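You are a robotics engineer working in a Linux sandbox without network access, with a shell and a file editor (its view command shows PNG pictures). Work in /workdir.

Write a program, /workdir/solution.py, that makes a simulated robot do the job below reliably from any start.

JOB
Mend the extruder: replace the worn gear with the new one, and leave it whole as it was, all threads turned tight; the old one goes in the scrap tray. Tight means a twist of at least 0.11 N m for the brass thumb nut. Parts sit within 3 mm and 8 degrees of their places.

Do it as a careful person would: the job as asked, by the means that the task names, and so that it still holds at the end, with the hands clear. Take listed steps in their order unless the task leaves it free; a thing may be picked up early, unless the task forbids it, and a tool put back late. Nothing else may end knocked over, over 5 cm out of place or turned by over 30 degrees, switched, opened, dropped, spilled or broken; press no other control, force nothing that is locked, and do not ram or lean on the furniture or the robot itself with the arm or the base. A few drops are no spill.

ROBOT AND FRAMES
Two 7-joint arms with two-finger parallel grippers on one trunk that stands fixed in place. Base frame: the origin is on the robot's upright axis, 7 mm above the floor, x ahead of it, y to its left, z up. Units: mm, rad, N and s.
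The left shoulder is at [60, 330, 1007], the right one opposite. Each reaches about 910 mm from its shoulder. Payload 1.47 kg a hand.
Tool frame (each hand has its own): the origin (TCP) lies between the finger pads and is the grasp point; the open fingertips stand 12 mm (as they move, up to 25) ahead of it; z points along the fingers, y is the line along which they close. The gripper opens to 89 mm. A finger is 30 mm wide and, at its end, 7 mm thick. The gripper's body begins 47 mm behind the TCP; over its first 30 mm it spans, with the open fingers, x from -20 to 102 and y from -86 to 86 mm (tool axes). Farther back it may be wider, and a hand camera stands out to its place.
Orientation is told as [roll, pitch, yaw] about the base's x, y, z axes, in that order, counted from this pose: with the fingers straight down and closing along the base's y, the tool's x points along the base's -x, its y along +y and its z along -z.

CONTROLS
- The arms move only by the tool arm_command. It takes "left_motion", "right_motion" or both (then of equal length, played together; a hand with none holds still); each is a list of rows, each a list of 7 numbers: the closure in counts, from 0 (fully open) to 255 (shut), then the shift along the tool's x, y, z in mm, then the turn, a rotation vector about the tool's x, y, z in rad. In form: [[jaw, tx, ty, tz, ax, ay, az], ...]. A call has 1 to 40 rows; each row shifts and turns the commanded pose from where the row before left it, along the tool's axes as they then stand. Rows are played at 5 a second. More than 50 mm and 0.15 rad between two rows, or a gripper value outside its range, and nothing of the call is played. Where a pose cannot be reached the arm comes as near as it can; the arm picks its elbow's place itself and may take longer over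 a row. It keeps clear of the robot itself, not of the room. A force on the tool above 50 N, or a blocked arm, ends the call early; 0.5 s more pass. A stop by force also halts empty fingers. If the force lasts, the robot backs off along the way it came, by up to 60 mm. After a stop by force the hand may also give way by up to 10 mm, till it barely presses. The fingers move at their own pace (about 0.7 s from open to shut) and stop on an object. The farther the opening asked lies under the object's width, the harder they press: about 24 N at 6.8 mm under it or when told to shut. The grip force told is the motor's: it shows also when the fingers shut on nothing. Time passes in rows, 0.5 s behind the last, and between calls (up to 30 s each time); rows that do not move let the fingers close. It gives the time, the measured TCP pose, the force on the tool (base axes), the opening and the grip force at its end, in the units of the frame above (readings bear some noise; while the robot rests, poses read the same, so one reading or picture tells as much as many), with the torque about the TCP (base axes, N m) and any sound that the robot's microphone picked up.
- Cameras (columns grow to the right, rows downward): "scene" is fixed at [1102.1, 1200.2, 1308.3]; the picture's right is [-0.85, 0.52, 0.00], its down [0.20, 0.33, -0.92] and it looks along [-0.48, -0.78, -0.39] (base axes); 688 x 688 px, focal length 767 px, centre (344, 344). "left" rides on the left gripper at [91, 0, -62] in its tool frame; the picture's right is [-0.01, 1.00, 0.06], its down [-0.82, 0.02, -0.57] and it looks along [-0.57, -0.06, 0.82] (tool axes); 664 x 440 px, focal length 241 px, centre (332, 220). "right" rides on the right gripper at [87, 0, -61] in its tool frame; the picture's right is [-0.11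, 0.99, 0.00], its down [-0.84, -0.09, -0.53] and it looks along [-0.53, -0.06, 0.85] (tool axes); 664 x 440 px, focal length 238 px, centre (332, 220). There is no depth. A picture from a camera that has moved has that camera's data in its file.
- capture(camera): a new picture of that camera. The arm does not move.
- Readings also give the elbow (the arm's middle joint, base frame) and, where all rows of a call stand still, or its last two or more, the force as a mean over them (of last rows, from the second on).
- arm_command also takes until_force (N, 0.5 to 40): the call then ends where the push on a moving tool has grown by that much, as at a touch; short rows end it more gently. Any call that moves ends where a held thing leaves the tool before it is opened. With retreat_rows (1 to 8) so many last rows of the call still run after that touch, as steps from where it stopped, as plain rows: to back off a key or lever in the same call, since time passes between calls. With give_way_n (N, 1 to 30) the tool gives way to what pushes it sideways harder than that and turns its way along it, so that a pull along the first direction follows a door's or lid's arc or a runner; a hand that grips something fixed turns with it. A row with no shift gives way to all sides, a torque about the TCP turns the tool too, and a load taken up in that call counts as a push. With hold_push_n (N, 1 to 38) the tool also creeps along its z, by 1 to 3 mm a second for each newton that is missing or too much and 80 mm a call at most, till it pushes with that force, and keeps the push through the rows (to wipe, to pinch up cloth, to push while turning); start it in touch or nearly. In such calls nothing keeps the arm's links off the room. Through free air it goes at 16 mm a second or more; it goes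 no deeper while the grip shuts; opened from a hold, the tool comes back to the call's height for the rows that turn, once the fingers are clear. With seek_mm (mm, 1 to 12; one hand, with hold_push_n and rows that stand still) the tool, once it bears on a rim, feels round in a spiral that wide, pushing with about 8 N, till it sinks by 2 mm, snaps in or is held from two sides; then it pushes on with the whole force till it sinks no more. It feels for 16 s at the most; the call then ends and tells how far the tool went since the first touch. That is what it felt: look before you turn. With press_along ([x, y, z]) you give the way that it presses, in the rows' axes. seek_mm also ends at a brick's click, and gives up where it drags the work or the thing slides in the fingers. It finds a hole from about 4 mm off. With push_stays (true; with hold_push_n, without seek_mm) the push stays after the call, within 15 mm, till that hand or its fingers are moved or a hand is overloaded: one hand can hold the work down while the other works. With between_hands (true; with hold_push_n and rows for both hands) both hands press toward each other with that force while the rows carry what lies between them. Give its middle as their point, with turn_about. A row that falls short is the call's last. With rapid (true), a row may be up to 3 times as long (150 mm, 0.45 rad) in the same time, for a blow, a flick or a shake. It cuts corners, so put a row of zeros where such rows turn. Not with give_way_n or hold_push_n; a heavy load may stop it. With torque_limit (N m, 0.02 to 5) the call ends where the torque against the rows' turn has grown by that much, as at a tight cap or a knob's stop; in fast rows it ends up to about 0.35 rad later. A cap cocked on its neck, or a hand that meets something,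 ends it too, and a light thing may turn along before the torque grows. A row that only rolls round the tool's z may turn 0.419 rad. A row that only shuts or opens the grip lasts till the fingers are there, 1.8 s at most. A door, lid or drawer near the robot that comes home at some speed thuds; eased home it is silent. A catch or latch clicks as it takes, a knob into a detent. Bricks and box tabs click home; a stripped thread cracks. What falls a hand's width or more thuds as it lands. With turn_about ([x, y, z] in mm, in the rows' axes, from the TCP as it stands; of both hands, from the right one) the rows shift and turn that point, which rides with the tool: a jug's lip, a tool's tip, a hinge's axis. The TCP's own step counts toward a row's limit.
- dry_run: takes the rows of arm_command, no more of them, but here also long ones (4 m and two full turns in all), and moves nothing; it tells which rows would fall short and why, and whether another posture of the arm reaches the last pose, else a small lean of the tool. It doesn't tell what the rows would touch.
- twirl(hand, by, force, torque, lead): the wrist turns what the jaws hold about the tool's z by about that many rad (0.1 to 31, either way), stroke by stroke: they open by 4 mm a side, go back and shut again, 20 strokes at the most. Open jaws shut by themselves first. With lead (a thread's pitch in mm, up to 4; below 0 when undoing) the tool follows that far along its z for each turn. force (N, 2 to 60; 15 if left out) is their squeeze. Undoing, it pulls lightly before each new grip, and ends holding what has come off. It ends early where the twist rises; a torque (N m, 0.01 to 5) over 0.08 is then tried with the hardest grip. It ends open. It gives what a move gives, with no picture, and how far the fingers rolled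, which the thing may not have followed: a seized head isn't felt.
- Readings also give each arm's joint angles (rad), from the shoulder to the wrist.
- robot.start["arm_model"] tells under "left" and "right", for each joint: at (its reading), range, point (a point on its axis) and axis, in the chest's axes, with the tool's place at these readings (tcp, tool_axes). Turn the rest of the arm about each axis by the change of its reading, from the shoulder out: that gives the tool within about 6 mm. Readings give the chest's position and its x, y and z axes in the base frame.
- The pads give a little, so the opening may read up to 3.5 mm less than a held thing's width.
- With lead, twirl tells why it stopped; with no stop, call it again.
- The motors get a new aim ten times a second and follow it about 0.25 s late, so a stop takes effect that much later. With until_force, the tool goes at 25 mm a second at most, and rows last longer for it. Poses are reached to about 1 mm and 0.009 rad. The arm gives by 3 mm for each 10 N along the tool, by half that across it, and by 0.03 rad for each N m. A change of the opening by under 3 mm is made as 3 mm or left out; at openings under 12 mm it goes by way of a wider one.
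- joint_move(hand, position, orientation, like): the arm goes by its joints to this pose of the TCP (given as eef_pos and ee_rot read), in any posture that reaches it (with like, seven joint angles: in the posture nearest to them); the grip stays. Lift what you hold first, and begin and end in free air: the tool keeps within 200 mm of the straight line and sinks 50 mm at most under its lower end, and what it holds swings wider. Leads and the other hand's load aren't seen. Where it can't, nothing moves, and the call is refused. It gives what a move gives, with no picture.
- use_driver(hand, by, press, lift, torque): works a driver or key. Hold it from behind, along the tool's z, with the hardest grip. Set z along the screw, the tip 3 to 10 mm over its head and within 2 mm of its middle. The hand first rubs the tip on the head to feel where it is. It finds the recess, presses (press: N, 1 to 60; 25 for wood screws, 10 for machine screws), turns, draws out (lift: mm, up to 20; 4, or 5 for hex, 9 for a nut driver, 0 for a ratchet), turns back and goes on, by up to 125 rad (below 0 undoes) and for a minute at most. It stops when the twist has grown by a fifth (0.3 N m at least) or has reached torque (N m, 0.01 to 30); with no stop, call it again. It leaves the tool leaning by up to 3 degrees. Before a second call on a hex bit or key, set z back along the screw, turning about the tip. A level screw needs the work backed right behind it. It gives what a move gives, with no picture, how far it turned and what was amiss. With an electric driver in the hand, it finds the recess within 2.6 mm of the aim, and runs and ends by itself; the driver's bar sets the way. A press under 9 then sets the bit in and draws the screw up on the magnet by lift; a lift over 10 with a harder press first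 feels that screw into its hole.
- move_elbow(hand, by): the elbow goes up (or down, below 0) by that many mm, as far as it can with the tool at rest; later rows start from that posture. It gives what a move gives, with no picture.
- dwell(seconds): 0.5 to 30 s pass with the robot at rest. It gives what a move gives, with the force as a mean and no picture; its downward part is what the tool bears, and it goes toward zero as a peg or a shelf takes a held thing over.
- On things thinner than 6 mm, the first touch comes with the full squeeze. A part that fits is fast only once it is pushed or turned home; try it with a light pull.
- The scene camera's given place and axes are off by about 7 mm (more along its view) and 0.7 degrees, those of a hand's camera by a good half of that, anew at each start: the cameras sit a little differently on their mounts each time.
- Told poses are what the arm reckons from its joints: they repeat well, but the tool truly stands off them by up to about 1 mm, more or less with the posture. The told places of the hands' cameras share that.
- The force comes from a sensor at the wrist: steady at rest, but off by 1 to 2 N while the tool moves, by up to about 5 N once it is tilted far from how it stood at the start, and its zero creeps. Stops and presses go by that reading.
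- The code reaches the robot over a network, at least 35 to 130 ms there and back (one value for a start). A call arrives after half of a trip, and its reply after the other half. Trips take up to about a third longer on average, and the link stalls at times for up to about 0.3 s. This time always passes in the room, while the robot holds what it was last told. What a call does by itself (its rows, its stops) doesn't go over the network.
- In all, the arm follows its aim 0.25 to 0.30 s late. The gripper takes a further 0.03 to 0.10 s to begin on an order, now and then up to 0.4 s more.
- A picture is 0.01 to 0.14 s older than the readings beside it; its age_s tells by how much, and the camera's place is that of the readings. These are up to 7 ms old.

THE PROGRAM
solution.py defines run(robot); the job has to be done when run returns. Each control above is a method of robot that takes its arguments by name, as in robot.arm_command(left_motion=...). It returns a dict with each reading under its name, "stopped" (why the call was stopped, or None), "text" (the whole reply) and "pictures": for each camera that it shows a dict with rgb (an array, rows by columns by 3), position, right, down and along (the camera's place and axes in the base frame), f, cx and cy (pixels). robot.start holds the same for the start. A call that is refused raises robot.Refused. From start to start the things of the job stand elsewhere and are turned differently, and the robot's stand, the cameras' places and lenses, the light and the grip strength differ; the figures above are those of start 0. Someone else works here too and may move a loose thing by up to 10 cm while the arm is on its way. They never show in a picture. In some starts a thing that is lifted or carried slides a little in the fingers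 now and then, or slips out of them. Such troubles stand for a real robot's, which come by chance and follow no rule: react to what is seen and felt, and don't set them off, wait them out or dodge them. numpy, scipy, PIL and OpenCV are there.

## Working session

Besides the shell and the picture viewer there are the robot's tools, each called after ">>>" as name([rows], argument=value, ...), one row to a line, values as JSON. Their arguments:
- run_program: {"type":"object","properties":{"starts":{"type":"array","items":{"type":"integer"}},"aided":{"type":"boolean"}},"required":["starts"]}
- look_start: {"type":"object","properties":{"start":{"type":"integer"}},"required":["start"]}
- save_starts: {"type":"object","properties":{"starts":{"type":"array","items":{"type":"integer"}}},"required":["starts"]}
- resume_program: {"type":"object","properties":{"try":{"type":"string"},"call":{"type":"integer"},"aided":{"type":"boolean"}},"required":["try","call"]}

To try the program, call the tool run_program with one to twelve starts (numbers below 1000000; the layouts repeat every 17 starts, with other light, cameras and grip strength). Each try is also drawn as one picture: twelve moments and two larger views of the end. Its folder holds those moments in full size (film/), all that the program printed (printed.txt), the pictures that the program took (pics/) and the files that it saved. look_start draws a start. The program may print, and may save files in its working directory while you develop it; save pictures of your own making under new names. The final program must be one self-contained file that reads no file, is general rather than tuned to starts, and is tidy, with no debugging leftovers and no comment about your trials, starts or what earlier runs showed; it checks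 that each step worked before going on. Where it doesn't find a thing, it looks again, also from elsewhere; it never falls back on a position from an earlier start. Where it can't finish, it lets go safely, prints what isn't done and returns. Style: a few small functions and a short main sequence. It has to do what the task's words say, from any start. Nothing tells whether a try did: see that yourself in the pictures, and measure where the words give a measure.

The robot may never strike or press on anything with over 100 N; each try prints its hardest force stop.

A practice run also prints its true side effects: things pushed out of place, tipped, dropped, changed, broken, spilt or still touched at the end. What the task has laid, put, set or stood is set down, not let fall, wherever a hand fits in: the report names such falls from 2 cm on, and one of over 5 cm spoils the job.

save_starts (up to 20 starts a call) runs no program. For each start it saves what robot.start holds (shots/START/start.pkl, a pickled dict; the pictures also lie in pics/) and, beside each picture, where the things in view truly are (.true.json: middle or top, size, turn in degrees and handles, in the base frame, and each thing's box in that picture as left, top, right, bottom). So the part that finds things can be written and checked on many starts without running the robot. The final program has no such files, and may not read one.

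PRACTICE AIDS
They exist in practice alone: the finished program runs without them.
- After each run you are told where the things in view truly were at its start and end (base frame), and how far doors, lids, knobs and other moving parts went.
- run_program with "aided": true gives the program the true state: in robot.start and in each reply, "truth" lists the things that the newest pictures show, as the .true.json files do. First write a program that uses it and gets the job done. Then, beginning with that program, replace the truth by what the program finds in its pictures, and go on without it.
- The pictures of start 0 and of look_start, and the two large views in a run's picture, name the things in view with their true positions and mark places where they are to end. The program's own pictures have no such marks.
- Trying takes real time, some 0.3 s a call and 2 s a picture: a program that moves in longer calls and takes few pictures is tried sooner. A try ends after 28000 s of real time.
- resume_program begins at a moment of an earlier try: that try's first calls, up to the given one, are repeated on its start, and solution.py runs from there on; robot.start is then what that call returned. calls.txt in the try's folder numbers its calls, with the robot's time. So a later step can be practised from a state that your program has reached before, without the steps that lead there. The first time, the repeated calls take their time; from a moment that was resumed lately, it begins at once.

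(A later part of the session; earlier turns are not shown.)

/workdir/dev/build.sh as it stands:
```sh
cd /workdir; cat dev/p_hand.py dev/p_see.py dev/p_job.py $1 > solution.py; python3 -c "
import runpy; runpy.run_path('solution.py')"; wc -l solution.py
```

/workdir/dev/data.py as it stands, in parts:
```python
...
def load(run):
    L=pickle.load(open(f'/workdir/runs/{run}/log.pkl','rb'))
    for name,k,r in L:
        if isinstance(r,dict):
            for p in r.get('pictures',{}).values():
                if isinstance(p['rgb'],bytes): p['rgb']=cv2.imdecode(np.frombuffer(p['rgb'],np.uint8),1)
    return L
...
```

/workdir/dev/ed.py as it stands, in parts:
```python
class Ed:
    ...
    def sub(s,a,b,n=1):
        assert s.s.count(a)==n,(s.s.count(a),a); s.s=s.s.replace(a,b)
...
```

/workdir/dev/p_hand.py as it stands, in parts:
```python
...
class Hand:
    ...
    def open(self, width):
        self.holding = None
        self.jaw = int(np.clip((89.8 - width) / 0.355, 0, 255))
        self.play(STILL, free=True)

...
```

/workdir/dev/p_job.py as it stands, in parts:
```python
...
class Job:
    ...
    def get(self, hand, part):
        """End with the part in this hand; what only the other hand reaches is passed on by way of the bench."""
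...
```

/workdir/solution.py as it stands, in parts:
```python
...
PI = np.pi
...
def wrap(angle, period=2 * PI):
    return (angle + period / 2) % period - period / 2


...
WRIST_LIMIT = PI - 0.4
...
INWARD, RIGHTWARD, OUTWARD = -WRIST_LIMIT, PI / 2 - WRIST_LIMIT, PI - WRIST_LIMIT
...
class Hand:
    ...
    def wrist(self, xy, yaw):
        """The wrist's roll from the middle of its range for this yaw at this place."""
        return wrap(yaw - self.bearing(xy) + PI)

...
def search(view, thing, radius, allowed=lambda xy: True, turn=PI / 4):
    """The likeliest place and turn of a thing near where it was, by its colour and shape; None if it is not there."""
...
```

```bash
cd /workdir; cat dev/p_see.py
```

```text
# ---------------------------------------------------------------- seeing

# Bounds of a pixel's tone: log of red over green, of green over blue and of brightness, less the bench's own.
COLOURS = {
    "wood": [((-0.08, -0.11, -1.1), (0.08, 0.13, 0.4))],
    "grey": [((-0.36, -0.6, -9), (0.0, -0.1, 9)), ((-0.3, -0.6, -9), (-0.08, -0.04, 9))],
    "white": [((-0.36, -0.6, -0.25), (0.0, -0.08, 9))],
    "orange": [((0.23, 0.08, -9), (0.7, 2, 9))],
    "red": [((0.42, -0.6, -9), (2, 0.14, 9))],
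    "green": [((-2, -0.22, -9), (-0.3, 0.35, 9))],
    "brass": [((-0.5, 0.4, -9), (0.26, 2, 9)), ((-0.25, 0.17, -9), (0.26, 2, 9)), ((-0.3, -0.2, 0.2), (-0.06, 2, 9))],
    "rusty": [((-0.25, -0.6, -9), (0.25, -0.05, -0.4)), ((0.1, -0.3, -9), (0.45, 0.3, -0.55))],
}
COLOURS["grey or orange"] = COLOURS["grey"] + COLOURS["orange"]
RIM_POINTS = 96
MOUNT_SPREAD = [4, 4, 4, 0.007, 0.007, 0.007]


class View:
    """A picture from a hand's camera; mount corrects that camera's told place and axes."""

    def __init__(self, picture, mount):
        self.f, self.centre = picture["f"], np.array([picture["cx"], picture["cy"]]) - 0.5
        self.place, self.mount = np.array(picture["position"]), mount
        self.axes = np.array([picture[key] for key in ("right", "down", "along")])
        self.rgb = cv2.GaussianBlur(picture["rgb"].astype(np.float32), (0, 0), 0.8)
        log = np.log(self.rgb + 15)
        tone = np.dstack([log[..., 0] - log[..., 1], log[..., 1] - log[..., 2], log.mean(2)])
        some = tone[: len(tone) * 2 // 3 : 2, ::2].reshape(-1, 3)
        warm = some[some[:, 0] + some[:, 1] > min(0.15, np.median(some[:, 0] + some[:, 1]))]
        wood = np.median(warm[warm[:, 2] >= np.percentile(warm[:, 2], 65)], axis=0)
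        self.tone, self.masks = tone - wood + np.float32([0, 0, 0.1]), {}

    def project(self, points):
        seen = ((points - self.place) @ self.axes.T - self.mount[:3]) @ Rotation.from_rotvec(self.mount[3:]).as_matrix()
        return self.f * seen[..., :2] / np.maximum(seen[..., 2:], 1) + self.centre

    def mask(self, colour):
        if colour not in self.masks:
            within = [cv2.inRange(self.tone, *bounds) for bounds in COLOURS[colour]]
            self.masks[colour] = np.max(within, axis=0) / np.float32(255)
        return self.masks[colour]

    def plan(self, colour, xy, z):
        """For a table of places at height z: how far each shows this colour."""
        return sample(self.mask(colour), self.project(at_height(xy, z)))


def sample(image, pixels):
    return cv2.remap(image, np.clip(pixels, -9, 9999).astype(np.float32), None, cv2.INTER_LINEAR)


def at_height(xy, z):
    return np.dstack([xy, np.full(xy.shape[:2], z)])


def square(half, cell):
    steps = np.arange(-int(half / cell), int(half / cell) + 1) * cell
    return np.stack(np.meshgrid(steps, steps, indexing="ij"), -1)


@dataclass(eq=False)
class Thing:
    """An upright box or cylinder that stands at xy, with its foot at z."""

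    name: str
    colour: str
    size: np.ndarray
    round: bool
    xy: np.ndarray = None
    z: float = 0.0
    yaw: float = 0.0

    @property
    def width(self):
        return self.size[0]

    @property
    def top(self):
        return self.z + self.size[2]

    def to_base(self, shares):
        """Points given as shares of its size, in the base frame."""
        return (shares * self.size) @ turned(self.yaw).T + [*self.xy, self.z]

    def to_own(self, xy):
        return (xy - self.xy) @ turned(self.yaw)[:2, :2]

    def outside(self, xy):
        """How far places lie outside its footprint."""
        own = self.to_own(xy)
        return np.linalg.norm(own, axis=-1) - self.width / 2 if self.round else (abs(own) - self.size[:2] / 2).max(-1)

    def rim(self):
        """Points round its top, as shares of its size, and the rim's direction at each."""
        angles = (np.arange(RIM_POINTS) + 0.5) * 2 * PI / RIM_POINTS
        points = np.c_[np.cos(angles), np.sin(angles), 0 * angles]
        if not self.round:
            points /= abs(points).max(1, keepdims=True)
        return points / 2 + UP, np.cross(UP, points if self.round else np.trunc(points))


def search(view, thing, radius, allowed=lambda xy: True, turn=PI / 4):
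    """The likeliest place and turn of a thing near where it was, by its colour and shape; None if it is not there."""
    cell = max(1.0, thing.width / 32)
    grid, patch = thing.xy + square(radius + thing.width, cell), square(0.8 * thing.width + 8, cell)
    seen = view.plan(thing.colour, grid, thing.top - thing.size[2] / 4)
    away = gap(grid, thing.xy)
    handicap = np.where(allowed(grid) & (away <= radius), 0.1 * away / max(radius, 100), 9)
    best, found = 0.5, None
    for yaw in [0] if thing.round else np.arange(-turn, turn, 0.07):
        out = replace(thing, xy=0, yaw=thing.yaw + yaw).outside(patch)
        inner, ring = out < 0, (out > 3) & (out < 7 + thing.width / 15)
        score = cv2.filter2D(seen, -1, inner / inner.sum() - 0.8 * ring / ring.sum()) - handicap
        if score.max() > best:
            best, found = score.max(), replace(thing, xy=grid.reshape(-1, 2)[score.argmax()], yaw=thing.yaw + yaw)
    search.best = best
    return found


def edges(view, thing, reach):
    """Those points of a thing's rim that have an edge within reach pixels, their normals, where that edge is,
    and their weights: an edge against the thing's own side counts for less than one against the background."""
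    points, along = thing.rim()
    pixels, ahead, below = (view.project(thing.to_base(points + step)) for step in (0, 0.01 * along, -UP))
    normals = (ahead - pixels)[:, ::-1] * [-1, 1]
    normals /= np.linalg.norm(normals, axis=1, keepdims=True) + 1e-9
    steps = np.arange(-reach - 3, reach + 3.1, 0.25)
    lines = pixels[:, None] + steps[:, None] * normals[:, None]
    rgb, own = np.sqrt(sample(view.rgb, lines)), sample(view.mask(thing.colour), lines) > 0.5
    change = rgb[:, 16:-8] - rgb[:, 8:-16]
    fall = np.minimum(-change, rgb[:, :-24] - rgb[:, 16:-8]).sum(2) / 1.7
    side_shows = ((below - pixels) * normals).sum(1, keepdims=True) > 2
    contrast = np.where(side_shows, -change.sum(2) / 1.7, np.linalg.norm(change, axis=2))
    fitting = np.where(side_shows, fall, contrast * ~own[:, 20:-4]) * own[:, 4:-20]
    good, best = (fitting.max(1) > 0.7) & rgb.any(axis=2).all(axis=1), fitting.argmax(1)[:, None]
    peak = np.maximum(contrast - 0.6 * np.take_along_axis(contrast, best, 1), 0)
    peak = (peak * (abs(np.arange(peak.shape[1]) - best) < 6))[good]
    offsets, weights = peak @ steps[12:-12] / peak.sum(1), np.where(side_shows[:, 0], 0.3, 1)
    return points[good], normals[good], pixels[good] + offsets[:, None] * normals[good], weights[good] / weights.mean()


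def misfit(view, thing, points, normals, pixels, weights):
    return ((view.project(thing.to_base(points)) - pixels) * normals).sum(1), weights


def fit(views, build, guess, spread, reaches=(7, 4, 2, 2)):
    """Adjust numbers till the things that build makes of them lie on their edges in all views."""
    numbers = guess = np.array(guess, float)
    for reach in reaches:
        found = [(view, i, edges(view, thing, reach)) for view in views for i, thing in enumerate(build(numbers))]

        def errors(trial):
            things = build(trial)
            off, weights = np.hstack([misfit(view, things[i], *seen) for view, i, seen in found])
            cost = weights * np.log1p((4 * off / reach) ** 2)
            return np.append(np.sign(off) * np.sqrt(cost), (trial - guess) / spread)

        numbers = least_squares(errors, numbers, x_scale=spread).x
    return build(numbers)


def match(view, thing):
    """The share of a thing's outline that lies on edges of its colour."""
    off, weights = misfit(view, thing, *edges(view, thing, 2))
    return weights[abs(off) < 1.3].sum() / RIM_POINTS


def find(view, thing, radius, allowed=lambda xy: True, stretch=1e-4):
    """Bring a thing's place up to date from a view; False if the view does not show it."""
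    def build(numbers):
        return [replace(thing, xy=numbers[:2], yaw=numbers[2], size=numbers[3] * thing.size)]

    guesses, rough = [[*thing.xy, thing.yaw, 1]], search(view, thing, radius, allowed)
    if rough:
        slant = (rough.xy - view.place[:2]) / (view.place[2] - thing.top) * thing.size[2] / 4
        guesses += [[*rough.xy + step * slant, rough.yaw, 1] for step in (0, -1, 1)]
    fits = [fit([view], build, guess, [20, 20, 1e-4 if thing.round else 0.5, stretch])[0] for guess in guesses]
    best = max(fits, key=lambda one: match(view, one))
    if match(view, best) < 0.4:
        return False
    thing.xy, thing.yaw, thing.size = best.xy, best.yaw, best.size
    return True


def ground_height(views, places):
    """The height at which two views agree best on where there is bare wood."""
    return max(range(700, 1000, 3), key=lambda z: np.corrcoef([v.plan("wood", places, z).ravel() for v in views])[0, 1])
```

```bash
cd /workdir; cat dev/p_job.py; cat dev/p_log.py
```

```text
# ---------------------------------------------------------------- the work and the bench

BASE = np.array([130.0, 110.0, 8.0])
BODY_TOP, STUD_TOP, NUT_TOP = 60.0, 107.0, 113.2
STUD_OFFSET, PITCH = 19.0, 0.7
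TRAY_FLOOR, TRAY_WALL = 3.5, 6.5
TIGHT = 0.16
CELL = 4.0
GRID = np.stack(np.meshgrid(np.arange(300, 950, CELL), np.arange(-600, 700, CELL), indexing="ij"), -1)


@dataclass(eq=False)
class Part(Thing):
    level: float = 0.0  # its foot over the bench when fitted, for an extruder of nominal size
    stud: int = 0  # +1 or -1 for a nut
    hang: float = 2.5  # its foot under the fingertips when held
    twist: float = 0.0  # its yaw less the hand's when held
    fitted: bool = True
    barred: list = field(default_factory=list)  # yaws at which the fingers did not get down to it

    @property
    def opening(self):
        return self.width + (11 if self.round else 18)

    def grip_height(self, foot):
        return foot + self.hang + tip_length(self.width)


def make_part(name, colour, width, height, **more):
    return Part(name, colour, np.array([width, width, height], float), width < 30, **more)


def seated(base, part):
    """The part as it sits on the extruder."""
    xy = base.to_base(np.array([1, 1, 0]) * STUD_OFFSET * part.stud / BASE)[:2]
    return replace(part, xy=xy, z=base.z + part.level * base.width / BASE[0], yaw=base.yaw)


def lookup(table, xy):
    return ndimage.map_coordinates(table, np.moveaxis((xy - GRID[0, 0]) / CELL, -1, 0), order=1, mode="nearest")


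def nearest(things, xy):
    return np.min([thing.outside(xy) for thing in things], axis=0, initial=999)


class Bench:
    """What stands where, and where there is room for a part and for the hand."""

    def __init__(self):
        self.nuts = [make_part("thumb nut", "brass", 17.3, 13.2, level=100, stud=stud, hang=3) for stud in (1, -1)]
        self.plates = [
            make_part("fan", "grey", 50, 11, level=89, twist=PI / 2),
            make_part("cooler", "grey", 50, 12, level=77, hang=2),
            make_part("cover", "orange", 50, 17, level=60, twist=PI / 2, hang=4),
        ]
        self.hub = make_part("hub", "white", 17.7, 0.1, level=99.8)
        self.worn = make_part("worn gear", "rusty", 15, 15.3, level=60, hang=4)
        self.new = make_part("new gear", "brass", 15, 15.3, level=60, hang=4, fitted=False)
        self.parts = self.nuts + self.plates + [self.worn, self.new]
        self.base = Thing("extruder", "grey or orange", BASE, False)
        # A tray is known by its rim.
        self.spares = make_part("spares tray", "green", 95, 0.1, level=14)
        self.scrap = make_part("scrap tray", "red", 120, 0.1, level=28)
        self.trays = [self.spares, self.scrap]
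        self.bare = np.zeros(GRID.shape[:2])

    def height(self, level):
        return self.base.z + level * self.base.width / BASE[0]

    @property
    def high(self):
        """The TCP's height at which a held part clears the extruder."""
        return self.height(NUT_TOP) + 47

    @property
    def halfway(self):
        """The TCP's height at which a held part clears all else; the arms reach farther there."""
        return self.high - 55

    def tray_at(self, xy):
        return next((tray for tray in self.trays if tray.outside(xy) < 0), None)

    @property
    def stack(self):
        """The extruder's body and the plates that are on it."""
        top = max([self.height(BODY_TOP)] + [seated(self.base, plate).top for plate in self.plates if plate.fitted])
        return replace(self.base, size=np.array([60, 60, top - self.base.z]))

    def floor(self, xy):
        if self.tray_at(xy):
            return self.base.z + TRAY_FLOOR
        return self.base.top if self.base.outside(xy) < 0 else self.base.z

    def note_bare(self, view):
        """Count a view's votes on where the bench is bare; the rows with the fingers in them do not vote against."""
        near = gap(GRID, view.place) < 1.8 * (view.place[2] - self.base.z)
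        column, row = np.moveaxis(view.project(at_height(GRID, self.base.z)) / view.centre, -1, 0)
        clear = (abs(column - 1) < 1) & (abs(row - 0.6) < 0.6)
        self.bare += near * np.where(view.plan("wood", GRID, self.base.z) > 0.5, 3, -2 * clear)

    def loose(self, but):
        return [part for part in self.parts if not part.fitted and part is not but and part.xy is not None]

    def rooms(self, part):
        """Tables of how far each place lies from anything at all, from tall things, and from the bench's edge."""
        bare = ndimage.binary_opening(ndimage.binary_closing(self.bare > 0, iterations=2), iterations=3)
        columns = np.flatnonzero(bare.any(0))
        slope, first = stats.siegelslopes(bare.argmax(0)[columns], columns)
        off_bench = np.arange(len(bare))[:, None] < first + slope * np.arange(bare.shape[1]) + 3
        known = nearest([self.base, *self.trays, *self.loose(part)], GRID)
        clutter = ~bare & ~off_bench & (known > 12)
        bulky = ndimage.binary_opening(clutter, np.ones((11, 11)))
        low, tall, edge = (ndimage.distance_transform_edt(~mask) * CELL for mask in (clutter, bulky, off_bench))
        return np.minimum(low, known), np.minimum(tall - 10, self.stack.outside(GRID)), edge

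    @staticmethod
    def clearance(low, tall, xy, yaw, opening):
        """How far the fingers and the gripper's body stay from things, with the hand down at xy."""
        ahead, aside = heading(yaw), heading(yaw + PI / 2)
        fingers = [(low, x, y * (opening / 2 + 8)) for x in (-15, 0, 15) for y in (-1, -0.6, 0.6, 1)]
        body = [(tall, x, y * (60 + opening / 3)) for x in (-40, 0, 40) for y in np.linspace(-1, 1, 5)]
        camera = [(tall, x, y) for x in (-80, -120) for y in (-45, 0, 45)]
        return np.min([lookup(room, xy + x * ahead + y * aside) for room, x, y in fingers + body + camera], axis=0)

    def free_spot(self, part, hands):
        """A place on bare bench that these hands reach, and the first hand's yaw there."""
        low, tall, edge = self.rooms(part)
        free = (low > 0.6 * part.width + 3) & (edge > 0.5 * part.width + 18)
        free &= np.all([hand.spare(GRID, self.halfway) > 5 for hand in hands], axis=0)
        free[::2] = free[:, ::2] = False
        if not free.any():
            raise Failed(f"there is no room for the {part.name}")
        xy = GRID[free]
        yaws = [hand.facing(xy[:, None], np.linspace(INWARD + 0.2, OUTWARD - 0.2, 12)) for hand in hands]
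        rooms = [self.clearance(low, tall, xy[:, None], yaw, part.opening) for yaw in yaws]
        score = np.minimum(np.max(rooms, axis=2).min(0), 16 if part.stud else 22) - gap(xy, self.base.xy) / 40
        score += np.minimum(low[free] - 0.7 * part.width, 18) / 2 + np.minimum(edge[free] - part.width / 2, 55) / 10
        best = np.argmax(score + sum(np.minimum(hand.spare(xy, self.high), 10) for hand in hands) / 5)
        return xy[best], yaws[0][best, rooms[0][best].argmax()]

    def best_grip(self, hand, part):
        """The hand's yaw for taking a loose part, and how far it has to stand off its middle along the pads."""
        low, tall, _ = self.rooms(part)
        if self.tray_at(part.xy):
            low = -self.tray_at(part.xy).outside(GRID) - TRAY_WALL
        turn = np.arange(-PI, PI, PI / 24 if part.round else PI / 2)
        turn, shift = (table.ravel() for table in np.meshgrid(turn, [0, -5, 5, -9, 9]))
        yaw = part.yaw - part.twist + turn
        wrist = hand.wrist(part.xy, yaw)
        room = self.clearance(low, tall, part.xy + shift[:, None] * heading(yaw), yaw, part.opening)
        score = 3 * np.minimum(room, 2) + 0.1 * np.minimum(room, 15) - 0.4 * abs(shift) - 2 * (wrist > OUTWARD)
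        score -= 0.1 * abs(wrist - INWARD) if part.round else 1.5 * abs(turn)
        score -= 99 * sum(abs(wrap(yaw - barred, PI)) < 0.6 for barred in part.barred[-2:])
        best = np.argmax(np.where(abs(wrist) < WRIST_LIMIT, score, -np.inf))
        return yaw[best], shift[best]

    def see(self, view, thing, radius):
        """Bring a tray's or a loose part's place up to date; False if the view does not show it."""
        if thing in self.trays:
            return find(view, thing, radius, stretch=0.05)
        others = self.loose(thing) + [seated(self.base, nut) for nut in self.nuts if nut.fitted]

        def allowed(xy):
            ground = (lookup(self.bare, xy) > 0) | (nearest([self.base, *self.trays], xy) < 15)
            return ground & (nearest(others, xy) > 3)

        low, found = replace(thing, z=self.floor(thing.xy)), []
        if find(view, low, radius, allowed):
            low.z = self.floor(low.xy)
            found += [low] * find(view, low, 15, allowed)
        if gap(thing.xy, self.base.xy) < 60:
            perched = [replace(thing, z=z) for z in (self.stack.top, self.height(STUD_TOP))]
            found += [one for one in perched if find(view, one, 50, allowed) and self.stack.outside(one.xy) < 0]
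        if found:
            best = max(found, key=lambda one: match(view, one))
            thing.xy, thing.z, thing.yaw = best.xy, best.z, best.yaw
        return bool(found)


# ---------------------------------------------------------------- the steps

PARK_HEIGHT = 1170
LOOKOUTS = [(420, 200), (440, -100), (400, 60), (340, 300)]


class Job:
    def __init__(self, robot):
        self.left, self.right, self.bench = Hand(robot, "left"), Hand(robot, "right"), Bench()
        self.working, self.views = self.left, []

    def rise(self, hand):
        """Come up to where the hand clears the extruder."""
        high = self.bench.high
        if hand.pos[2] < high - 5:
            if hand.spare(hand.aim, high) < -1:
                hand.go([*hand.aim[:2], max(hand.aim[2], self.bench.halfway - 5)])
            hand.go(hand.within_reach(hand.aim, high))

    def park(self, hand):
        self.rise(hand)
        hand.go(hand.within_reach([min(hand.aim[0], 400), hand.aim[1]], PARK_HEIGHT))
        xy = hand.shoulder[:2] * [1, 1.25] + [300, 0]
        hand.go([*xy, PARK_HEIGHT], hand.facing(xy, RIGHTWARD))

    def over(self, hand, xy, yaw, extra=0):
        """Bring a hand high over a place, with the other hand out of the way."""
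        if hand is not self.working:
            self.park(self.working)
            self.working = hand
            way_in = hand.within_reach([400, xy[1]], PARK_HEIGHT)
            hand.go(way_in, hand.facing(way_in, RIGHTWARD))
        self.rise(hand)
        hand.go(hand.within_reach(xy, self.bench.high + extra), yaw)

    def straight_over(self, hand, xy, yaw):
        """The same, but lower if that is what it takes to get right over the place."""
        self.over(hand, xy, yaw)
        if hand.spare(xy, self.bench.high) < 0:
            hand.go([*xy, self.bench.halfway])

    def hand_for(self, xy):
        """The left hand if it reaches down there, else whichever is nearer to reaching."""
        return max((self.left, self.right), key=lambda hand: min(0, hand.spare(xy, self.bench.halfway)))

    def find_extruder(self):
        """Look over the bench: its rough height is where two views agree, the extruder is grey under orange."""
        hand, base = self.left, self.bench.base
        self.park(self.right)
        for xy in LOOKOUTS:
            hand.go(hand.within_reach(xy, PARK_HEIGHT - 20), hand.facing(xy, INWARD))
            self.views.append(hand.look())
            if len(self.views) < 2:
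                continue
            base.xy, base.z = np.array([600.0, 200.0]), ground_height(self.views[:2], square(250, 4) + [600, 50])
            for view in self.views:
                def under_cover(xy):
                    orange = view.plan("orange", xy, self.bench.height(70))
                    return (cv2.blur(orange, (25, 25)) > 0.03) & (hand.spare(xy, self.bench.high) > -40)
                rough = search(view, base, 400, under_cover, PI / 2)
                if rough:
                    base.xy, base.yaw = rough.xy, rough.yaw
                    return
        raise Failed("the extruder is nowhere to be seen")

    def measure_extruder(self):
        """Fit the extruder's place and size, and how the left camera truly sits, to looks from all round."""
        hand, bench, base = self.left, self.bench, self.bench.base
        hand.open(89)
        views, roughs = [], []
        for wrist, extra in ((INWARD, 80), (INWARD, 0), (RIGHTWARD, 0), (OUTWARD, 0)):
            self.over(hand, base.xy - extra / 2 * heading(hand.bearing(base.xy)), hand.facing(base.xy, wrist), extra)
            views.append(hand.look())
            roughs.append(search(views[-1], base, 120, turn=PI / 2) or base)
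            base.xy = roughs[-1].xy

        def build(numbers):
            hand.mount[:] = numbers[5:]
            plate = replace(base, xy=numbers[:2], z=numbers[2], yaw=numbers[3], size=numbers[4] * BASE)
            marks = [replace(seated(plate, mark), size=numbers[4] * mark.size) for mark in [bench.hub, *bench.nuts]]
            return [plate, *marks]

        spread = [20, 20, 30, 0.5, 0.05, *MOUNT_SPREAD]
        for yaw in [rough.yaw + quarter for rough in roughs for quarter in (0, PI / 2)]:
            guess = [*(roughs[1].xy + roughs[3].xy) / 2, base.z, yaw, 0.97, *np.zeros(6)]
            (plate,) = fit(views, lambda numbers: build(numbers)[:1], guess, spread, (16, 10, 6, 3))
            guess = [*plate.xy, plate.z, plate.yaw, plate.width / BASE[0], *np.zeros(6)]
            things = fit(views + self.views, build, guess, spread, (12, 8, 5, 3, 2))
            if min(np.mean([match(view, thing) for thing in things]) for view in views) > 0.5:
                break
        else:
            hand.mount[:] = 0
            raise Again("the looks at the extruder do not agree")
        bench.base = things[0]
        self.views += views
        for part in [bench.hub, *bench.parts]:
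            part.size = part.size * bench.base.width / BASE[0]

    def see_extruder(self, yaw):
        """Look at the extruder from above, note where it stands now, and return the view."""
        hand, base = self.left, self.bench.base
        for look_yaw, extra in ((yaw, 0), (hand.facing(base.xy, INWARD), 80), (hand.facing(base.xy, OUTWARD), 80)):
            self.over(hand, base.xy, look_yaw, extra)
            view, before = hand.look(), base.xy
            if find(view, base, 120):
                if extra or gap(before, base.xy) > 20:
                    raise Again("the extruder has been moved")
                return view
        raise Failed("the extruder is nowhere to be seen")

    def touch_nut(self, nut):
        """How far a nut's top is felt to lie over where a tight nut's should."""
        hand, xy = self.left, seated(self.bench.base, nut).xy
        self.rise(hand)
        hand.shut()
        hand.go([*xy, self.bench.high - 5], exact=True)
        top = self.bench.height(NUT_TOP) + tip_length(0)
        if not hand.feel(top - 25, 3):
            raise Again("the thumb nut was not felt")
        return hand.pos[2] - top

    def feel_height(self):
< truncated lines 305-317 >
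...y([600.0, 0.0]), bench.base.z + tray.level
            if not any(bench.see(view, tray, 400) for view in self.views[1::-1] + self.views[2:]):
                self.locate(self.left, tray)
        bench.new.xy, bench.new.z = bench.spares.xy, bench.floor(bench.spares.xy)

    def draw_nearer(self):
        """Slide the extruder a little toward the arm if a nut is out of reach."""
        hand, bench = self.left, self.bench
        short = -min(hand.spare(seated(bench.base, nut).xy, bench.high) for nut in bench.nuts)
        if short > 0:
            self.straddle(bench.plates[-1])
            hand.shut()
            hand.move(hand.aim - min(short + 5, 35) * turned(hand.bearing(bench.base.xy))[:, 0], step=3)
            bench.base.xy = hand.pos[:2]
            hand.open(bench.plates[-1].opening)

    def straddle(self, part, wrist=INWARD, raised=0):
        """Put the left hand's open fingers round a part that sits on the extruder."""
        hand, bench = self.left, self.bench

        def yaw():
            if part.stud:
                return hand.facing(seated(bench.base, part).xy, wrist)
            middle = hand.facing(bench.base.xy, RIGHTWARD)
            return middle + wrap(bench.base.yaw - part.twist - middle, PI)

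        self.rise(hand)
        hand.open(70)
        view = self.see_extruder(yaw())
        seat = seated(bench.base, part)
        seat.z += raised
        if part.stud:
            find(view, seat, 4)
        hand.open(part.opening)
        hand.go([*seat.xy, bench.high - 10], yaw(), exact=True)
        hand.lower(part.grip_height(seat.z))

    def take_off(self, part):
        hand = self.left
        self.straddle(part)
        if abs(hand.shut() - part.width) > 3.5:
            raise Again(f"the fingers missed the {part.name}")
        if part.stud:
            stops = (hand.twirl(by=-31, lead=-PITCH, torque=0.6, force=20) for _ in range(5))
            if not any("come off" in stop for stop in stops):
                raise Again("the thumb nut did not come off")
        part.yaw = self.bench.base.yaw
        hand.holding, part.twist, part.fitted = part, part.yaw - hand.yaw, False
        if hand.feel(part.grip_height(self.bench.height(STUD_TOP) + 6), 10):
            hand.open(part.opening)
            raise Again(f"the {part.name} is stuck")

    def locate(self, hand, thing, yaw=None):
        """Find a tray or a loose part: from over where it was, then from higher up and from other sides."""
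        looks = [(yaw, 0, 120)] * (yaw is not None)
        looks += [(hand.facing(thing.xy, wrist), 60, 220) for wrist in (INWARD, RIGHTWARD, OUTWARD)]
        for look_yaw, extra, radius in looks:
            self.over(hand, thing.xy, look_yaw, extra)
            view = hand.look()
            for tray in self.bench.trays:
                if tray is not thing and gap(tray.xy, thing.xy) < 110:
                    self.bench.see(view, tray, 110)
            if self.bench.see(view, thing, radius):
                return
        raise Failed(f"the {thing.name} is nowhere to be seen")

    def aim_camera(self, hand, part):
        """Work out where a hand's camera truly sits from three looks at the same part."""
        sightings = []
        for wrist, back in ((OUTWARD, 0), (INWARD, 0), (INWARD, 100)):
            self.over(hand, part.xy - back * heading(hand.bearing(part.xy)), hand.facing(part.xy, wrist))
            view = hand.look()
            if self.bench.see(view, part, 25):
                sightings.append((view, view.project(part.to_base(UP))))

        def errors(numbers):
            hand.mount[:3] = numbers[2:]
            return np.hstack([view.project([*numbers[:2], part.top]) - at for view, at in sightings] + [hand.mount / 20])

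        result = least_squares(errors, [*part.xy, 0, 0, 0])
        if len(sightings) < 2 or result.cost > 3:
            hand.mount[:] = 0
            raise Again(f"the looks at the {part.name} do not agree")
        part.xy = result.x[:2]

    def pick(self, hand, part):
        """Grip a loose part by its middle; one that stands too close to something is first slid clear."""
        bench = self.bench
        if not hand.mount.any():
            self.aim_camera(hand, part)
        yaw, shift = bench.best_grip(hand, part)
        twist, z = part.yaw - yaw, part.grip_height(part.z)
        self.straight_over(hand, part.xy, yaw)
        hand.open(part.opening)
        hand.lower(min(z + 40, bench.high))
        if not bench.see(hand.look(), part, 10):
            raise Again(f"the {part.name} is no longer there")
        yaw = yaw if part.round else part.yaw - twist
        hand.go([*(part.xy + shift * heading(yaw)), hand.aim[2] - 6], yaw, exact=True)
        cramped = hand.feel(z, 3) or shift != 0
        if hand.pos[2] - tip_length(part.width) > part.top - 2:
            part.barred.append(yaw)
            raise Again(f"the fingers did not get down to the {part.name}")
        if abs(hand.shut() - part.width) > 3.5:
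            raise Again(f"the fingers missed the {part.name}")
        hand.holding, part.twist, part.barred = part, twist, []
        if cramped:
            tray = bench.tray_at(part.xy)
            hand.go(hand.aim + 3 * UP)
            xy = tray.xy if tray else hand.aim[:2] + 20 * np.sign(shift) * heading(yaw)
            hand.move([*xy, hand.aim[2]], step=4, until_force=4)
            hand.feel(z, 3)
            hand.open(part.opening)
            raise Again(f"the {part.name} had to be slid clear")

    def set_down(self, hand, part, xy, yaw):
        floor = self.bench.floor(xy)
        self.straight_over(hand, xy, yaw)
        hand.feel(part.grip_height(floor) - 6, 3)
        if hand.pos[2] > part.grip_height(floor) + 12:
            self.bench.bare[gap(GRID, xy) < 25] = 0
            raise Again(f"the place for the {part.name} is not free")
        part.z, part.yaw = floor, hand.yaw + part.twist
        hand.open(part.opening)
        self.rise(hand)

    def get(self, hand, part):
        """End with the part in this hand; what only the other hand reaches is passed on by way of the bench."""
        bench = self.bench
        if not part.fitted and not self.working.holding:
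            taker = hand if hand.spare(part.xy, bench.halfway) > 0 else self.hand_for(part.xy)
            taker = self.left if bench.base.outside(part.xy) < 0 else taker
            self.rise(taker)
            taker.open(70)
            self.locate(taker, part, bench.best_grip(taker, part)[0])
            seat = seated(bench.base, part)
            part.fitted = gap(part.xy, seat.xy) < 7 and abs(part.z - seat.z) < 10
            if taker.spare(part.xy, bench.halfway) < 0:
                raise Again(f"the {part.name} is out of the {taker.side} hand's reach")
            if not part.fitted:
                self.pick(taker, part)
        if part.fitted:
            self.take_off(part)
        if self.working is not hand:
            self.set_down(self.working, part, *bench.free_spot(part, [self.working, hand]))
            self.get(hand, part)

    def lay_aside(self, part):
        self.get(self.left, part)
        self.set_down(self.left, part, *self.bench.free_spot(part, [self.left]))

    def scrap(self, part):
        tray = self.bench.scrap
        hand = self.hand_for(tray.xy)
        self.get(hand, part)
        self.locate(hand, tray, hand.facing(tray.xy, INWARD))
        xy = hand.within_reach(tray.xy, self.bench.halfway)[:2]
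        self.set_down(hand, part, xy, self.bench.best_grip(hand, replace(part, xy=xy))[0])
        self.locate(hand, part, hand.yaw)
        if self.bench.tray_at(part.xy) is not tray:
            raise Again(f"the {part.name} is not in the scrap tray")

    def put_on(self, part):
        hand, bench = self.left, self.bench
        self.get(hand, part)
        if part.round:
            middle = hand.facing(bench.base.xy, RIGHTWARD)
            yaw = hand.facing(bench.base.xy, OUTWARD) if part.stud else middle + wrap(bench.base.yaw - middle, PI)
            part.twist = bench.base.yaw - yaw
        self.see_extruder(bench.base.yaw - part.twist)
        seat = seated(bench.base, part)
        z = part.grip_height(seat.z)
        hand.go([*seat.xy, part.grip_height(bench.height(STUD_TOP) + 14)], seat.yaw - part.twist, exact=True)
        met = hand.feel(z - 5)
        if hand.pos[2] > z + 5.3:
            hand.play(STILL * 3, hold_push_n=8, seek_mm=6)
        elif met and not part.stud:
            hand.play(STILL * 3, hold_push_n=8)
        if not met or not z - 4 < hand.pos[2] < z + 11 or (part.stud and not self.start_thread()):
            self.rise(hand)
            self.lay_aside(part)
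            raise Again(f"the {part.name} did not go on")
        hand.open(part.opening)
        part.fitted = True
        hand.feel(part.grip_height(bench.height(STUD_TOP) + 14), 10)

    def start_thread(self):
        """Give the held nut half a turn on its stud; True if it then stands a light pull."""
        hand = self.left
        hand.play([[0, 0, 0, 0, 0, 0.3]] * 10, hold_push_n=4)
        start = hand.pos
        hand.feel(start[2] + 8, 8)
        caught = hand.pos[2] < start[2] + 3.5
        if caught:
            hand.move(start + 0.5 * UP)
        return caught

    def tighten(self, nut):
        self.straddle(nut, OUTWARD, 3.5)
        stops = (self.left.twirl(by=31, lead=PITCH, torque=TIGHT) for _ in range(4))
        if not any("torque asked for" in stop for stop in stops):
            raise Again("the thumb nut did not come tight")
        if self.touch_nut(nut) > 2:
            raise Again("the thumb nut stopped short of its seat")

    def attempt(self, step, *parts):
        for _ in range(8):
            try:
                return step(*parts)
            except Again as trouble:
                print(f"Trying again: {trouble}.")
                if not self.working.holding and self.working.jaw == 255:
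                    self.working.open(self.working.read("width") + 10)
        raise Failed("it went amiss too often")

    def stand_clear(self):
        """Set down what is still held and take the hand out of the way."""
        hand = self.working
        if hand.holding:
            self.set_down(hand, hand.holding, *self.bench.free_spot(hand.holding, [hand]))
        self.park(hand)


def carry_out(job, robot, steps):
    for done, step in enumerate(steps):
        try:
            job.attempt(*step)
        except (Failed, robot.Refused) as trouble:
            left = [" ".join([step.__name__, *(part.name for part in parts)]) for step, *parts in steps[done:]]
            print(f"Stopped: {trouble}. Not done: {', '.join(left).replace('_', ' ')}.")
            return


def run(robot):
    job = Job(robot)
    bench = job.bench
    steps = [(job.find_extruder,), (job.measure_extruder,), (job.feel_height,), (job.find_trays,), (job.draw_nearer,)]
    steps += [(job.lay_aside, part) for part in bench.nuts + bench.plates]
    steps += [(job.scrap, bench.worn)]
    steps += [(job.put_on, part) for part in [bench.new, *bench.plates[::-1], *bench.nuts]]
    steps += [(job.tighten, nut) for nut in bench.nuts]
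    carry_out(job, robot, steps)
    carry_out(job, robot, [(job.stand_clear,)])


# ---- dev only
import pickle, time, functools, builtins
class _Spy:
    def __init__(s, robot):
        s.r=robot; s.start=robot.start; s.Refused=robot.Refused; s.log=[]; s.n=0; s.last=robot.start
        s.log.append(('start',{},s.small(robot.start)))
    def small(s,r):
        r=dict(r); r['pictures']={c:dict(p,rgb=cv2.imencode('.png',p['rgb'],[cv2.IMWRITE_PNG_COMPRESSION,1])[1].tobytes()) for c,p in r.get('pictures',{}).items()}
        if 'truth' in r: r['truth']=[t for t in r['truth'] if any(w in t['name'] for w in ('gear','extruder','cool','nut','tray'))]
        return r
    def __getattr__(s, name):
        f=getattr(s.r,name)
        def call(**k):
            r=f(**k); s.n+=1; s.last=r
            s.log.append((name,k,s.small(r)))
            if name=='capture': s.log.append(('print',{},'LOOK '+'/'.join(_ST)))
            for key in r:
                if not key.startswith(('left_','right_','chest','clock','stopped','pictures','truth','text','taken','strokes','fingers rolled','left joints','right joints','head pan')): print('  KEY',key,r[key])
            st=r.get('stopped')
            if st and 'changed by as much' not in st: print('  STOP',st[:150])
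            if name=='twirl': print('  twirl',r.get('fingers rolled'),r['left_eef_pos'])
            return r
        return call
    def save(s):
        for n,k,r in s.log:
            if isinstance(r,dict):
                for p in r.get('pictures',{}).values(): p['rgb']=cv2.imencode('.webp',cv2.imdecode(np.frombuffer(p['rgb'],np.uint8),1),[cv2.IMWRITE_WEBP_QUALITY,101])[1].tobytes()
        pickle.dump(s.log,open('log.pkl','wb'))
_ST=[]
def _trace(cls,name,show=True):
    f=getattr(cls,name)
    @functools.wraps(f)
    def g(self,*a,**k):
        tag=name+''.join(':'+(x.name if hasattr(x,'name') else x.side) for x in a if hasattr(x,'name') or hasattr(x,'side'))
        _ST.append(tag)
        if show: _say('>',tag)
        try:
            r=f(self,*a,**k)
            if isinstance(r,(float,bool,np.bool_,tuple)): _say('<',tag,*(r if isinstance(r,tuple) else [r]))
            return r
        finally: _ST.pop()
    setattr(cls,name,g)
for _n in [n for n in vars(Job) if not n.startswith('_') and n not in('rise','over','hand_for','attempt','park')]: _trace(Job,_n,_n not in('get','see_extruder','straddle'))
for _n in ('free_spot','best_grip'): _trace(Bench,_n,False)
_TN={'thumb nut':'brass thumb nut','fan':'cooling fan','hub':'cooling fan','cooler':'finned cooler','cover':'gear cover'}
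_find=find
def find(view,thing,*a,**k):
    ok=_find(view,thing,*a,**k)
    T=[t for t in SPY.last.get('truth',[]) if t['name']==_TN.get(thing.name,thing.name) and 'centre' in t]
    e=''
    if T:
        t=min(T,key=lambda t:gap(t['centre'],thing.xy)); e='err %s dz %.1f yaw %.1f tilt %s'%((thing.xy-t['centre'][:2]).round(1),thing.z-t['foot_top_z'][0],0 if thing.round else np.degrees(wrap(thing.yaw-np.radians(t['yaw']),PI/2)),t['tilt'])
    _say('   find',thing.name,ok,thing.xy.round(1),'w %.1f m %.2f'%(thing.width,match(view,thing)),e)
    return ok
_feel=Hand.feel
def feel(self,z,*a,**k):
    r=_feel(self,z,*a,**k)
    if r: _say('   met',round(self.pos[2]-z,1),'short of aim')
    return r
Hand.feel=feel
def _say(*a,loud=False):
    m=' '.join(str(np.round(x,2)) if isinstance(x,(np.ndarray,float)) else str(x) for x in a)
    SPY.log.append(('print',{},m)); _OUT.write('[%d] %s\n'%(SPY.n,m)); _OUT.flush()
    if loud and not m.startswith('  '): builtins.print('[%d]'%SPY.n,m)
_run=run
def run(robot):
    global SPY,_OUT
    SPY=_Spy(robot); _OUT=open('trace.txt','w')
    globals()['print']=lambda *a:_say(*a,loud=True)
    try: _run(SPY)
    except Exception as e:
        import traceback; _say(traceback.format_exc()); builtins.print('[%d] EXC'%SPY.n,repr(e))
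    finally: SPY.save()
```

```bash
cd /workdir; sed -n 298,325p dev/p_job.py; cat dev/ed.py; ls runs | tail -30; cat dev/moved.py; cat dev/calls.py; df -h /workdir /tmp
```

```text
        hand.go([*xy, self.bench.high - 5], exact=True)
        top = self.bench.height(NUT_TOP) + tip_length(0)
        if not hand.feel(top - 25, 3):
            raise Again("the thumb nut was not felt")
        return hand.pos[2] - top

    def feel_height(self):
        """Correct the heights as seen by a touch."""
        hand, bench = self.left, self.bench
        off = self.touch_nut(max(bench.nuts, key=lambda nut: hand.spare(seated(bench.base, nut).xy, bench.high)))
        self.see_extruder(hand.facing(bench.base.xy, OUTWARD))
        bench.base.z += off
        hand.mount[:3] += self.views[0].axes @ (off * UP)
        for view in self.views:
            bench.note_bare(view)

    def find_trays(self):
        bench = self.bench
        for tray in bench.trays:
            tray.xy, tray.z = np.array([600.0, 0.0]), bench.base.z + tray.level
            if not any(bench.see(view, tray, 400) for view in self.views[1::-1] + self.views[2:]):
                self.locate(self.left, tray)
        bench.new.xy, bench.new.z = bench.spares.xy, bench.floor(bench.spares.xy)

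    def draw_nearer(self):
        """Slide the extruder a little toward the arm if a nut is out of reach."""
        hand, bench = self.left, self.bench
        short = -min(hand.spare(seated(bench.base, nut).xy, bench.high) for nut in bench.nuts)
class Ed:
    def __init__(s,n): s.p=f'/workdir/dev/p_{n}.py'; s.s=open(s.p).read()
    def sub(s,a,b,n=1):
        assert s.s.count(a)==n,(s.s.count(a),a); s.s=s.s.replace(a,b)
    def between(s,a,b,new):
        assert s.s.count(a)==1,(s.s.count(a),a)
        i=s.s.index(a); j=s.s.index(b,i+1) if b else len(s.s); s.s=s.s[:i]+new+s.s[j:]
    def __enter__(s): return s
    def __exit__(s,t,*a):
        if not t: open(s.p,'w').write(s.s)
014_start11
014_start12
014_start2
014_start5
014_start6
014_start7
015_start0
015_start1
015_start10
015_start11
015_start12
015_start13
015_start2
015_start3
015_start5
015_start6
015_start7
015_start9
016_start0
016_start12
016_start14
016_start15
016_start16
016_start18
016_start2
016_start20
016_start23
016_start4
016_start8
016_start9
# things that moved while not in the fingers
import sys,pickle,glob,numpy as np
for d in sorted(glob.glob(f'/workdir/runs/{sys.argv[1]}*')):
    L=pickle.load(open(d+'/log.pkl','rb')); n=0; last={}; tag=''; pos={}
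    for name,k,r in L:
        if name=='print':
            if r.startswith('>'): tag=r
            continue
        n+=name!='start'
        for s in('left','right'):
            if s+'_eef_pos' in r: pos[s]=np.array(r[s+'_eef_pos'])
        for t in r.get('truth',[]):
            if 'centre' not in t or 'nut' in t['name']: continue
            c=np.array(t['centre']); key=t['name']
            near=min(np.linalg.norm(p-c) for p in pos.values())
            if key in last and np.linalg.norm(c-last[key][0])>(1.9 if 'leaflet' in key or 'tray' in key else 4.5) and (min(near,last[key][2])>45 or 'tray' in key):
                print(d[14:],key,last[key][1],'->',n,last[key][0],c,t['yaw'],'hand',min(pos.values(),key=lambda p:np.linalg.norm(p-c)),tag)
            last[key]=(c,n,near)
import sys; sys.path.insert(0,'/workdir/dev')
import pickle, numpy as np
run,a,b=sys.argv[1],int(sys.argv[2]),int(sys.argv[3]); names=sys.argv[4:]
L=pickle.load(open(f'/workdir/runs/{run}/log.pkl','rb')); n=0
for name,k,r in L:
    if name in('print','start'): continue
    n+=1
    if not a<=n<=b: continue
    side='right' if 'right_motion' in k or k.get('hand')=='right' else 'left'
    kk={x:(f'{len(v)}x{np.round(v[0],2).tolist()}' if x.endswith('motion') else v) for x,v in k.items()}
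    print(n,name,kk,r.get('clock'),r.get(side+'_eef_pos'),'w',r.get(side+'_width'),'g',r.get(side+'_grip_force'),'F',r.get(side+'_ft_force'),(r.get('stopped') or '')[:70])
    for t in r.get('truth',[]):
        if any(w in t['name'] for w in names) and 'centre' in t and name=='capture': print('       ',t['name'],t['centre'],t['yaw'],t['tilt'],t['foot_top_z'])
Filesystem      Size  Used Avail Use% Mounted on
/dev/vda        252G  3.0G   79G   4% /
/dev/vda        252G  3.0G   79G   4% /
```

```bash
cd /workdir; ls runs/016_start18; cat runs/016_start18/printed.txt | head -40; grep -n "twirl\|STOP" runs/016_start18/trace.txt | tail -30
```

```text
calls.txt
film
film.png
log.pkl
pics
printed.txt
solution.py
trace.txt
[132] Trying again: the new gear is out of the left hand's reach.
[220] Trying again: the cooler is no longer there.
16:[40]   twirl -17.98 [555.7, 261.6, 997.8]
17:[41]   twirl -15.71 [555.5, 261.7, 999.4]
18:[42]   STOP it has come off its thread and is still held
19:[42]   twirl -6.28 [555.6, 262.6, 1004.9]
28:[57]   twirl -17.98 [589.9, 221.5, 997.5]
29:[58]   twirl -15.71 [590.8, 220.7, 999.5]
30:[59]   STOP it has come off its thread and is still held
31:[59]   twirl -3.14 [591.1, 220.8, 1005.1]
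159:[264]   STOP stopped in row 3 (left hand): it sank and bears again, or is held from two sides; the commanded pose is now the measured one
193:[329]   twirl 18.68 [541.6, 259.9, 996.6]
194:[330]   STOP the twist at the wrist rose to the torque asked for
195:[330]   twirl 17.07 [541.1, 260.0, 995.2]
202:[343]   twirl 18.85 [576.7, 220.1, 997.4]
203:[344]   STOP the twist at the wrist rose to the torque asked for
204:[344]   twirl 17.07 [576.0, 220.1, 995.7]
```

```bash
cd /workdir; grep -H "slipped\|no longer\|Stopped\|EXC" runs/01[0-6]*/printed.txt | cut -c1-200; ls runs | cut -d_ -f1 | uniq -c; grep -H -A3 "> draw_nearer" runs/016*/trace.txt | cut -c1-150 | head -60
```

```text
runs/014_start5/printed.txt:[112] EXC Failed('it went amiss too often')
runs/015_start0/printed.txt:[111] EXC Failed('there is no room for the cover')
runs/015_start1/printed.txt:[274] EXC Failed('it went amiss too often')
runs/015_start10/printed.txt:[208] Trying again: the new gear is no longer there.
runs/015_start12/printed.txt:[221] Trying again: the worn gear is no longer there.
runs/015_start12/printed.txt:[251] EXC Failed('it went amiss too often')
runs/015_start13/printed.txt:[90] Trying again: the cooler slipped out of the fingers.
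runs/015_start2/printed.txt:[327] EXC Failed('it went amiss too often')
runs/015_start3/printed.txt:[293] EXC Failed('it went amiss too often')
runs/015_start9/printed.txt:[45] Trying again: the thumb nut slipped out of the fingers.
runs/015_start9/printed.txt:[62] Trying again: the thumb nut is no longer there.
runs/015_start9/printed.txt:[73] Trying again: the thumb nut is no longer there.
runs/015_start9/printed.txt:[87] Trying again: the thumb nut is no longer there.
runs/015_start9/printed.txt:[126] EXC Failed('it went amiss too often')
runs/016_start12/printed.txt:[76] Trying again: the fan slipped out of the fingers.
runs/016_start15/printed.txt:[218] Trying again: the cooler slipped out of the fingers.
runs/016_start18/printed.txt:[220] Trying again: the cooler is no longer there.
runs/016_start2/printed.txt:[197] Trying again: the new gear is no longer there.
      1 002
      1 003
      1 004
      1 005
      1 006
      1 007
      1 008
      1 009
      2 011
      2 012
      6 013
      8 014
     12 015
     12 016
runs/016_start0/trace.txt:[31] > draw_nearer
runs/016_start0/trace.txt-[31] > lay_aside:thumb nut
runs/016_start0/trace.txt-[31] > take_off:thumb nut
runs/016_start0/trace.txt-[35]    find extruder True [624.  396.4] w 131.0 m 0.75 err [1.  0.4] dz -0.1 yaw 0.6 tilt 0
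--
runs/016_start12/trace.txt:[28] > draw_nearer
runs/016_start12/trace.txt-[28] > lay_aside:thumb nut
runs/016_start12/trace.txt-[28] > take_off:thumb nut
runs/016_start12/trace.txt-[33]    find extruder True [621.1  69.8] w 123.6 m 0.71 err [0.1 0.8] dz 0.3 yaw -0.4 tilt 0
--
runs/016_start14/trace.txt:[29] > draw_nearer
runs/016_start14/trace.txt-[29] > lay_aside:thumb nut
runs/016_start14/trace.txt-[29] > take_off:thumb nut
runs/016_start14/trace.txt-[33]    find extruder True [545.4 239.9] w 123.5 m 0.70 err [-0.6  0.9] dz -0.7 yaw -0.1 tilt 0
--
runs/016_start15/trace.txt:[28] > draw_nearer
runs/016_start15/trace.txt-[28] > lay_aside:thumb nut
runs/016_start15/trace.txt-[28] > take_off:thumb nut
runs/016_start15/trace.txt-[32]    find extruder True [693.7 272.8] w 121.8 m 0.78 err [-0.3 -0.2] dz 0.3 yaw -0.2 tilt 0
--
runs/016_start16/trace.txt:[30] > draw_nearer
runs/016_start16/trace.txt-[30] > lay_aside:thumb nut
runs/016_start16/trace.txt-[30] > take_off:thumb nut
runs/016_start16/trace.txt-[34]    find extruder True [650.4 220.9] w 126.4 m 0.72 err [-0.6 -0.1] dz -0.3 yaw -0.4 tilt 0
--
runs/016_start18/trace.txt:[30] > draw_nearer
runs/016_start18/trace.txt-[30] > lay_aside:thumb nut
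runs/016_start18/trace.txt-[30] > take_off:thumb nut
runs/016_start18/trace.txt-[35]    find extruder True [573.  241.7] w 128.1 m 0.76 err [-0.  -0.3] dz -0.6 yaw -0.2 tilt 0
--
runs/016_start2/trace.txt:[28] > draw_nearer
runs/016_start2/trace.txt-[32]    find extruder True [701.7 186.5] w 128.0 m 0.72 err [0.7 0.5] dz -1.1 yaw 0.0 tilt 0
runs/016_start2/trace.txt-[39] > lay_aside:thumb nut
runs/016_start2/trace.txt-[39] > take_off:thumb nut
--
runs/016_start20/trace.txt:[28] > draw_nearer
runs/016_start20/trace.txt-[28] > lay_aside:thumb nut
runs/016_start20/trace.txt-[28] > take_off:thumb nut
runs/016_start20/trace.txt-[32]    find extruder True [618.3 115. ] w 125.5 m 0.78 err [-0.7  0. ] dz 0.3 yaw 0.2 tilt 0
--
runs/016_start23/trace.txt:[29] > draw_nearer
runs/016_start23/trace.txt-[29] > lay_aside:thumb nut
runs/016_start23/trace.txt-[29] > take_off:thumb nut
runs/016_start23/trace.txt-[33]    find extruder True [575.9 131.6] w 123.4 m 0.73 err [-0.1 -0.4] dz -1.8 yaw 0.1 tilt 0
--
runs/016_start4/trace.txt:[29] > draw_nearer
runs/016_start4/trace.txt-[29] > lay_aside:thumb nut
runs/016_start4/trace.txt-[29] > take_off:thumb nut
runs/016_start4/trace.txt-[34]    find extruder True [617.1 193.7] w 121.9 m 0.74 err [0.1 0.7] dz -0.3 yaw 0.0 tilt 0
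--
runs/016_start8/trace.txt:[29] > draw_nearer
runs/016_start8/trace.txt-[29] > lay_aside:thumb nut
runs/016_start8/trace.txt-[29] > take_off:thumb nut
runs/016_start8/trace.txt-[33]    find extruder True [611.6 164.2] w 126.4 m 0.77 err [-0.4 -0.8] dz -1.0 yaw 0.4 tilt 0
--
runs/016_start9/trace.txt:[28] > draw_nearer
runs/016_start9/trace.txt-[28] > lay_aside:thumb nut
runs/016_start9/trace.txt-[28] > take_off:thumb nut
runs/016_start9/trace.txt-[32]    find extruder True [592.3 209.7] w 128.7 m 0.68 err [ 0.3 -0.3] dz -0.3 yaw 0.2 tilt 0
```

```bash
cd /workdir; python3 - <<'E'
import json,glob
for f in sorted(glob.glob('shots/*/pics/*scene.true.json')):
    T=json.load(open(f))
    T=T if isinstance(T,list) else T.get('things',T)
    print(f.split('/')[1],[(t['name'],t.get('tilt')) for t in T if 'gear' in t['name']])
E
```

```text
0 [('new gear', 0), ('gear cover', 0)]
1 [('new gear', 0), ('gear cover', 0)]
10 [('new gear', 0), ('gear cover', 0)]
11 [('new gear', 0), ('gear cover', 0)]
12 [('new gear', 0), ('gear cover', 0)]
13 [('new gear', 0), ('gear cover', 0)]
14 [('new gear', 0), ('gear cover', 0)]
15 [('new gear', 0), ('gear cover', 0)]
16 [('new gear', 0), ('gear cover', 0)]
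17 [('new gear', 0), ('gear cover', 0)]
19 [('new gear', 0), ('gear cover', 0)]
2 [('new gear', 0), ('gear cover', 0)]
22 [('new gear', 0), ('gear cover', 0)]
28 [('new gear', 0), ('gear cover', 0)]
29 [('new gear', 0), ('gear cover', 0)]
3 [('new gear', 0), ('gear cover', 0)]
30 [('new gear', 0), ('gear cover', 0)]
32 [('new gear', 0), ('gear cover', 0)]
33 [('new gear', 0), ('gear cover', 0)]
36 [('new gear', 0), ('gear cover', 0)]
39 [('new gear', 0), ('gear cover', 0)]
4 [('new gear', 0), ('gear cover', 0)]
49 [('new gear', 0), ('gear cover', 0)]
53 [('new gear', 0), ('gear cover', 0)]
6 [('new gear', 0), ('gear cover', 0)]
7 [('new gear', 0), ('gear cover', 0)]
8 [('new gear', 0), ('gear cover', 0)]
9 [('new gear', 0), ('gear cover', 0)]
```

```bash
cd /workdir; python3 - <<'E'
import sys; sys.path.insert(0,'dev')
from ed import Ed
with Ed('see') as e:
    e.sub("    search.best = best\n","")
with Ed('job') as e:
    e.sub("""    twist: float = 0.0  # its yaw less the hand's when held
""","""    twist: float = 0.0  # its yaw less the hand's when held
    best_twist: float = 0.0  # the same for the grip that suits it, give or take half a turn
""")
    e.sub("level=89, twist=PI / 2","level=89, best_twist=PI / 2")
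    e.sub("level=60, twist=PI / 2","level=60, best_twist=PI / 2")
    e.sub("yaw = part.yaw - part.twist + turn","yaw = part.yaw - part.best_twist + turn")
    e.sub("""        score -= 0.1 * abs(wrist - INWARD) if part.round else 1.5 * abs(turn)
""","""        if part.round:
            score -= 0.1 * abs(wrist - INWARD)
        else:
            on_seat = hand.wrist(self.base.xy, yaw + self.base.yaw - part.yaw)
            score -= 5 * abs(np.sin(turn)) + 3 * (on_seat > OUTWARD) + 20 * (abs(on_seat) > WRIST_LIMIT + 0.1)
""")
    e.sub("wrap(bench.base.yaw - part.twist - middle, PI)","wrap(bench.base.yaw - part.best_twist - middle, PI)")
E
sh dev/build.sh dev/p_log.py; cp solution.py dev/sol_017.py; python3 - <<'E'
import pickle
s=pickle.load(open('/workdir/shots/0/start.pkl','rb'))
print(s['arm_model']['left']['range'])
E
```

```text
1007 solution.py
[[-3.05433, 3.05433], [-2.02458, 2.05949], [-3.05433, 3.05433], [-0.05236, 3.15905], [-3.05433, 3.05433], [-1.65806, 3.10669], [-3.05433, 3.05433]]
```

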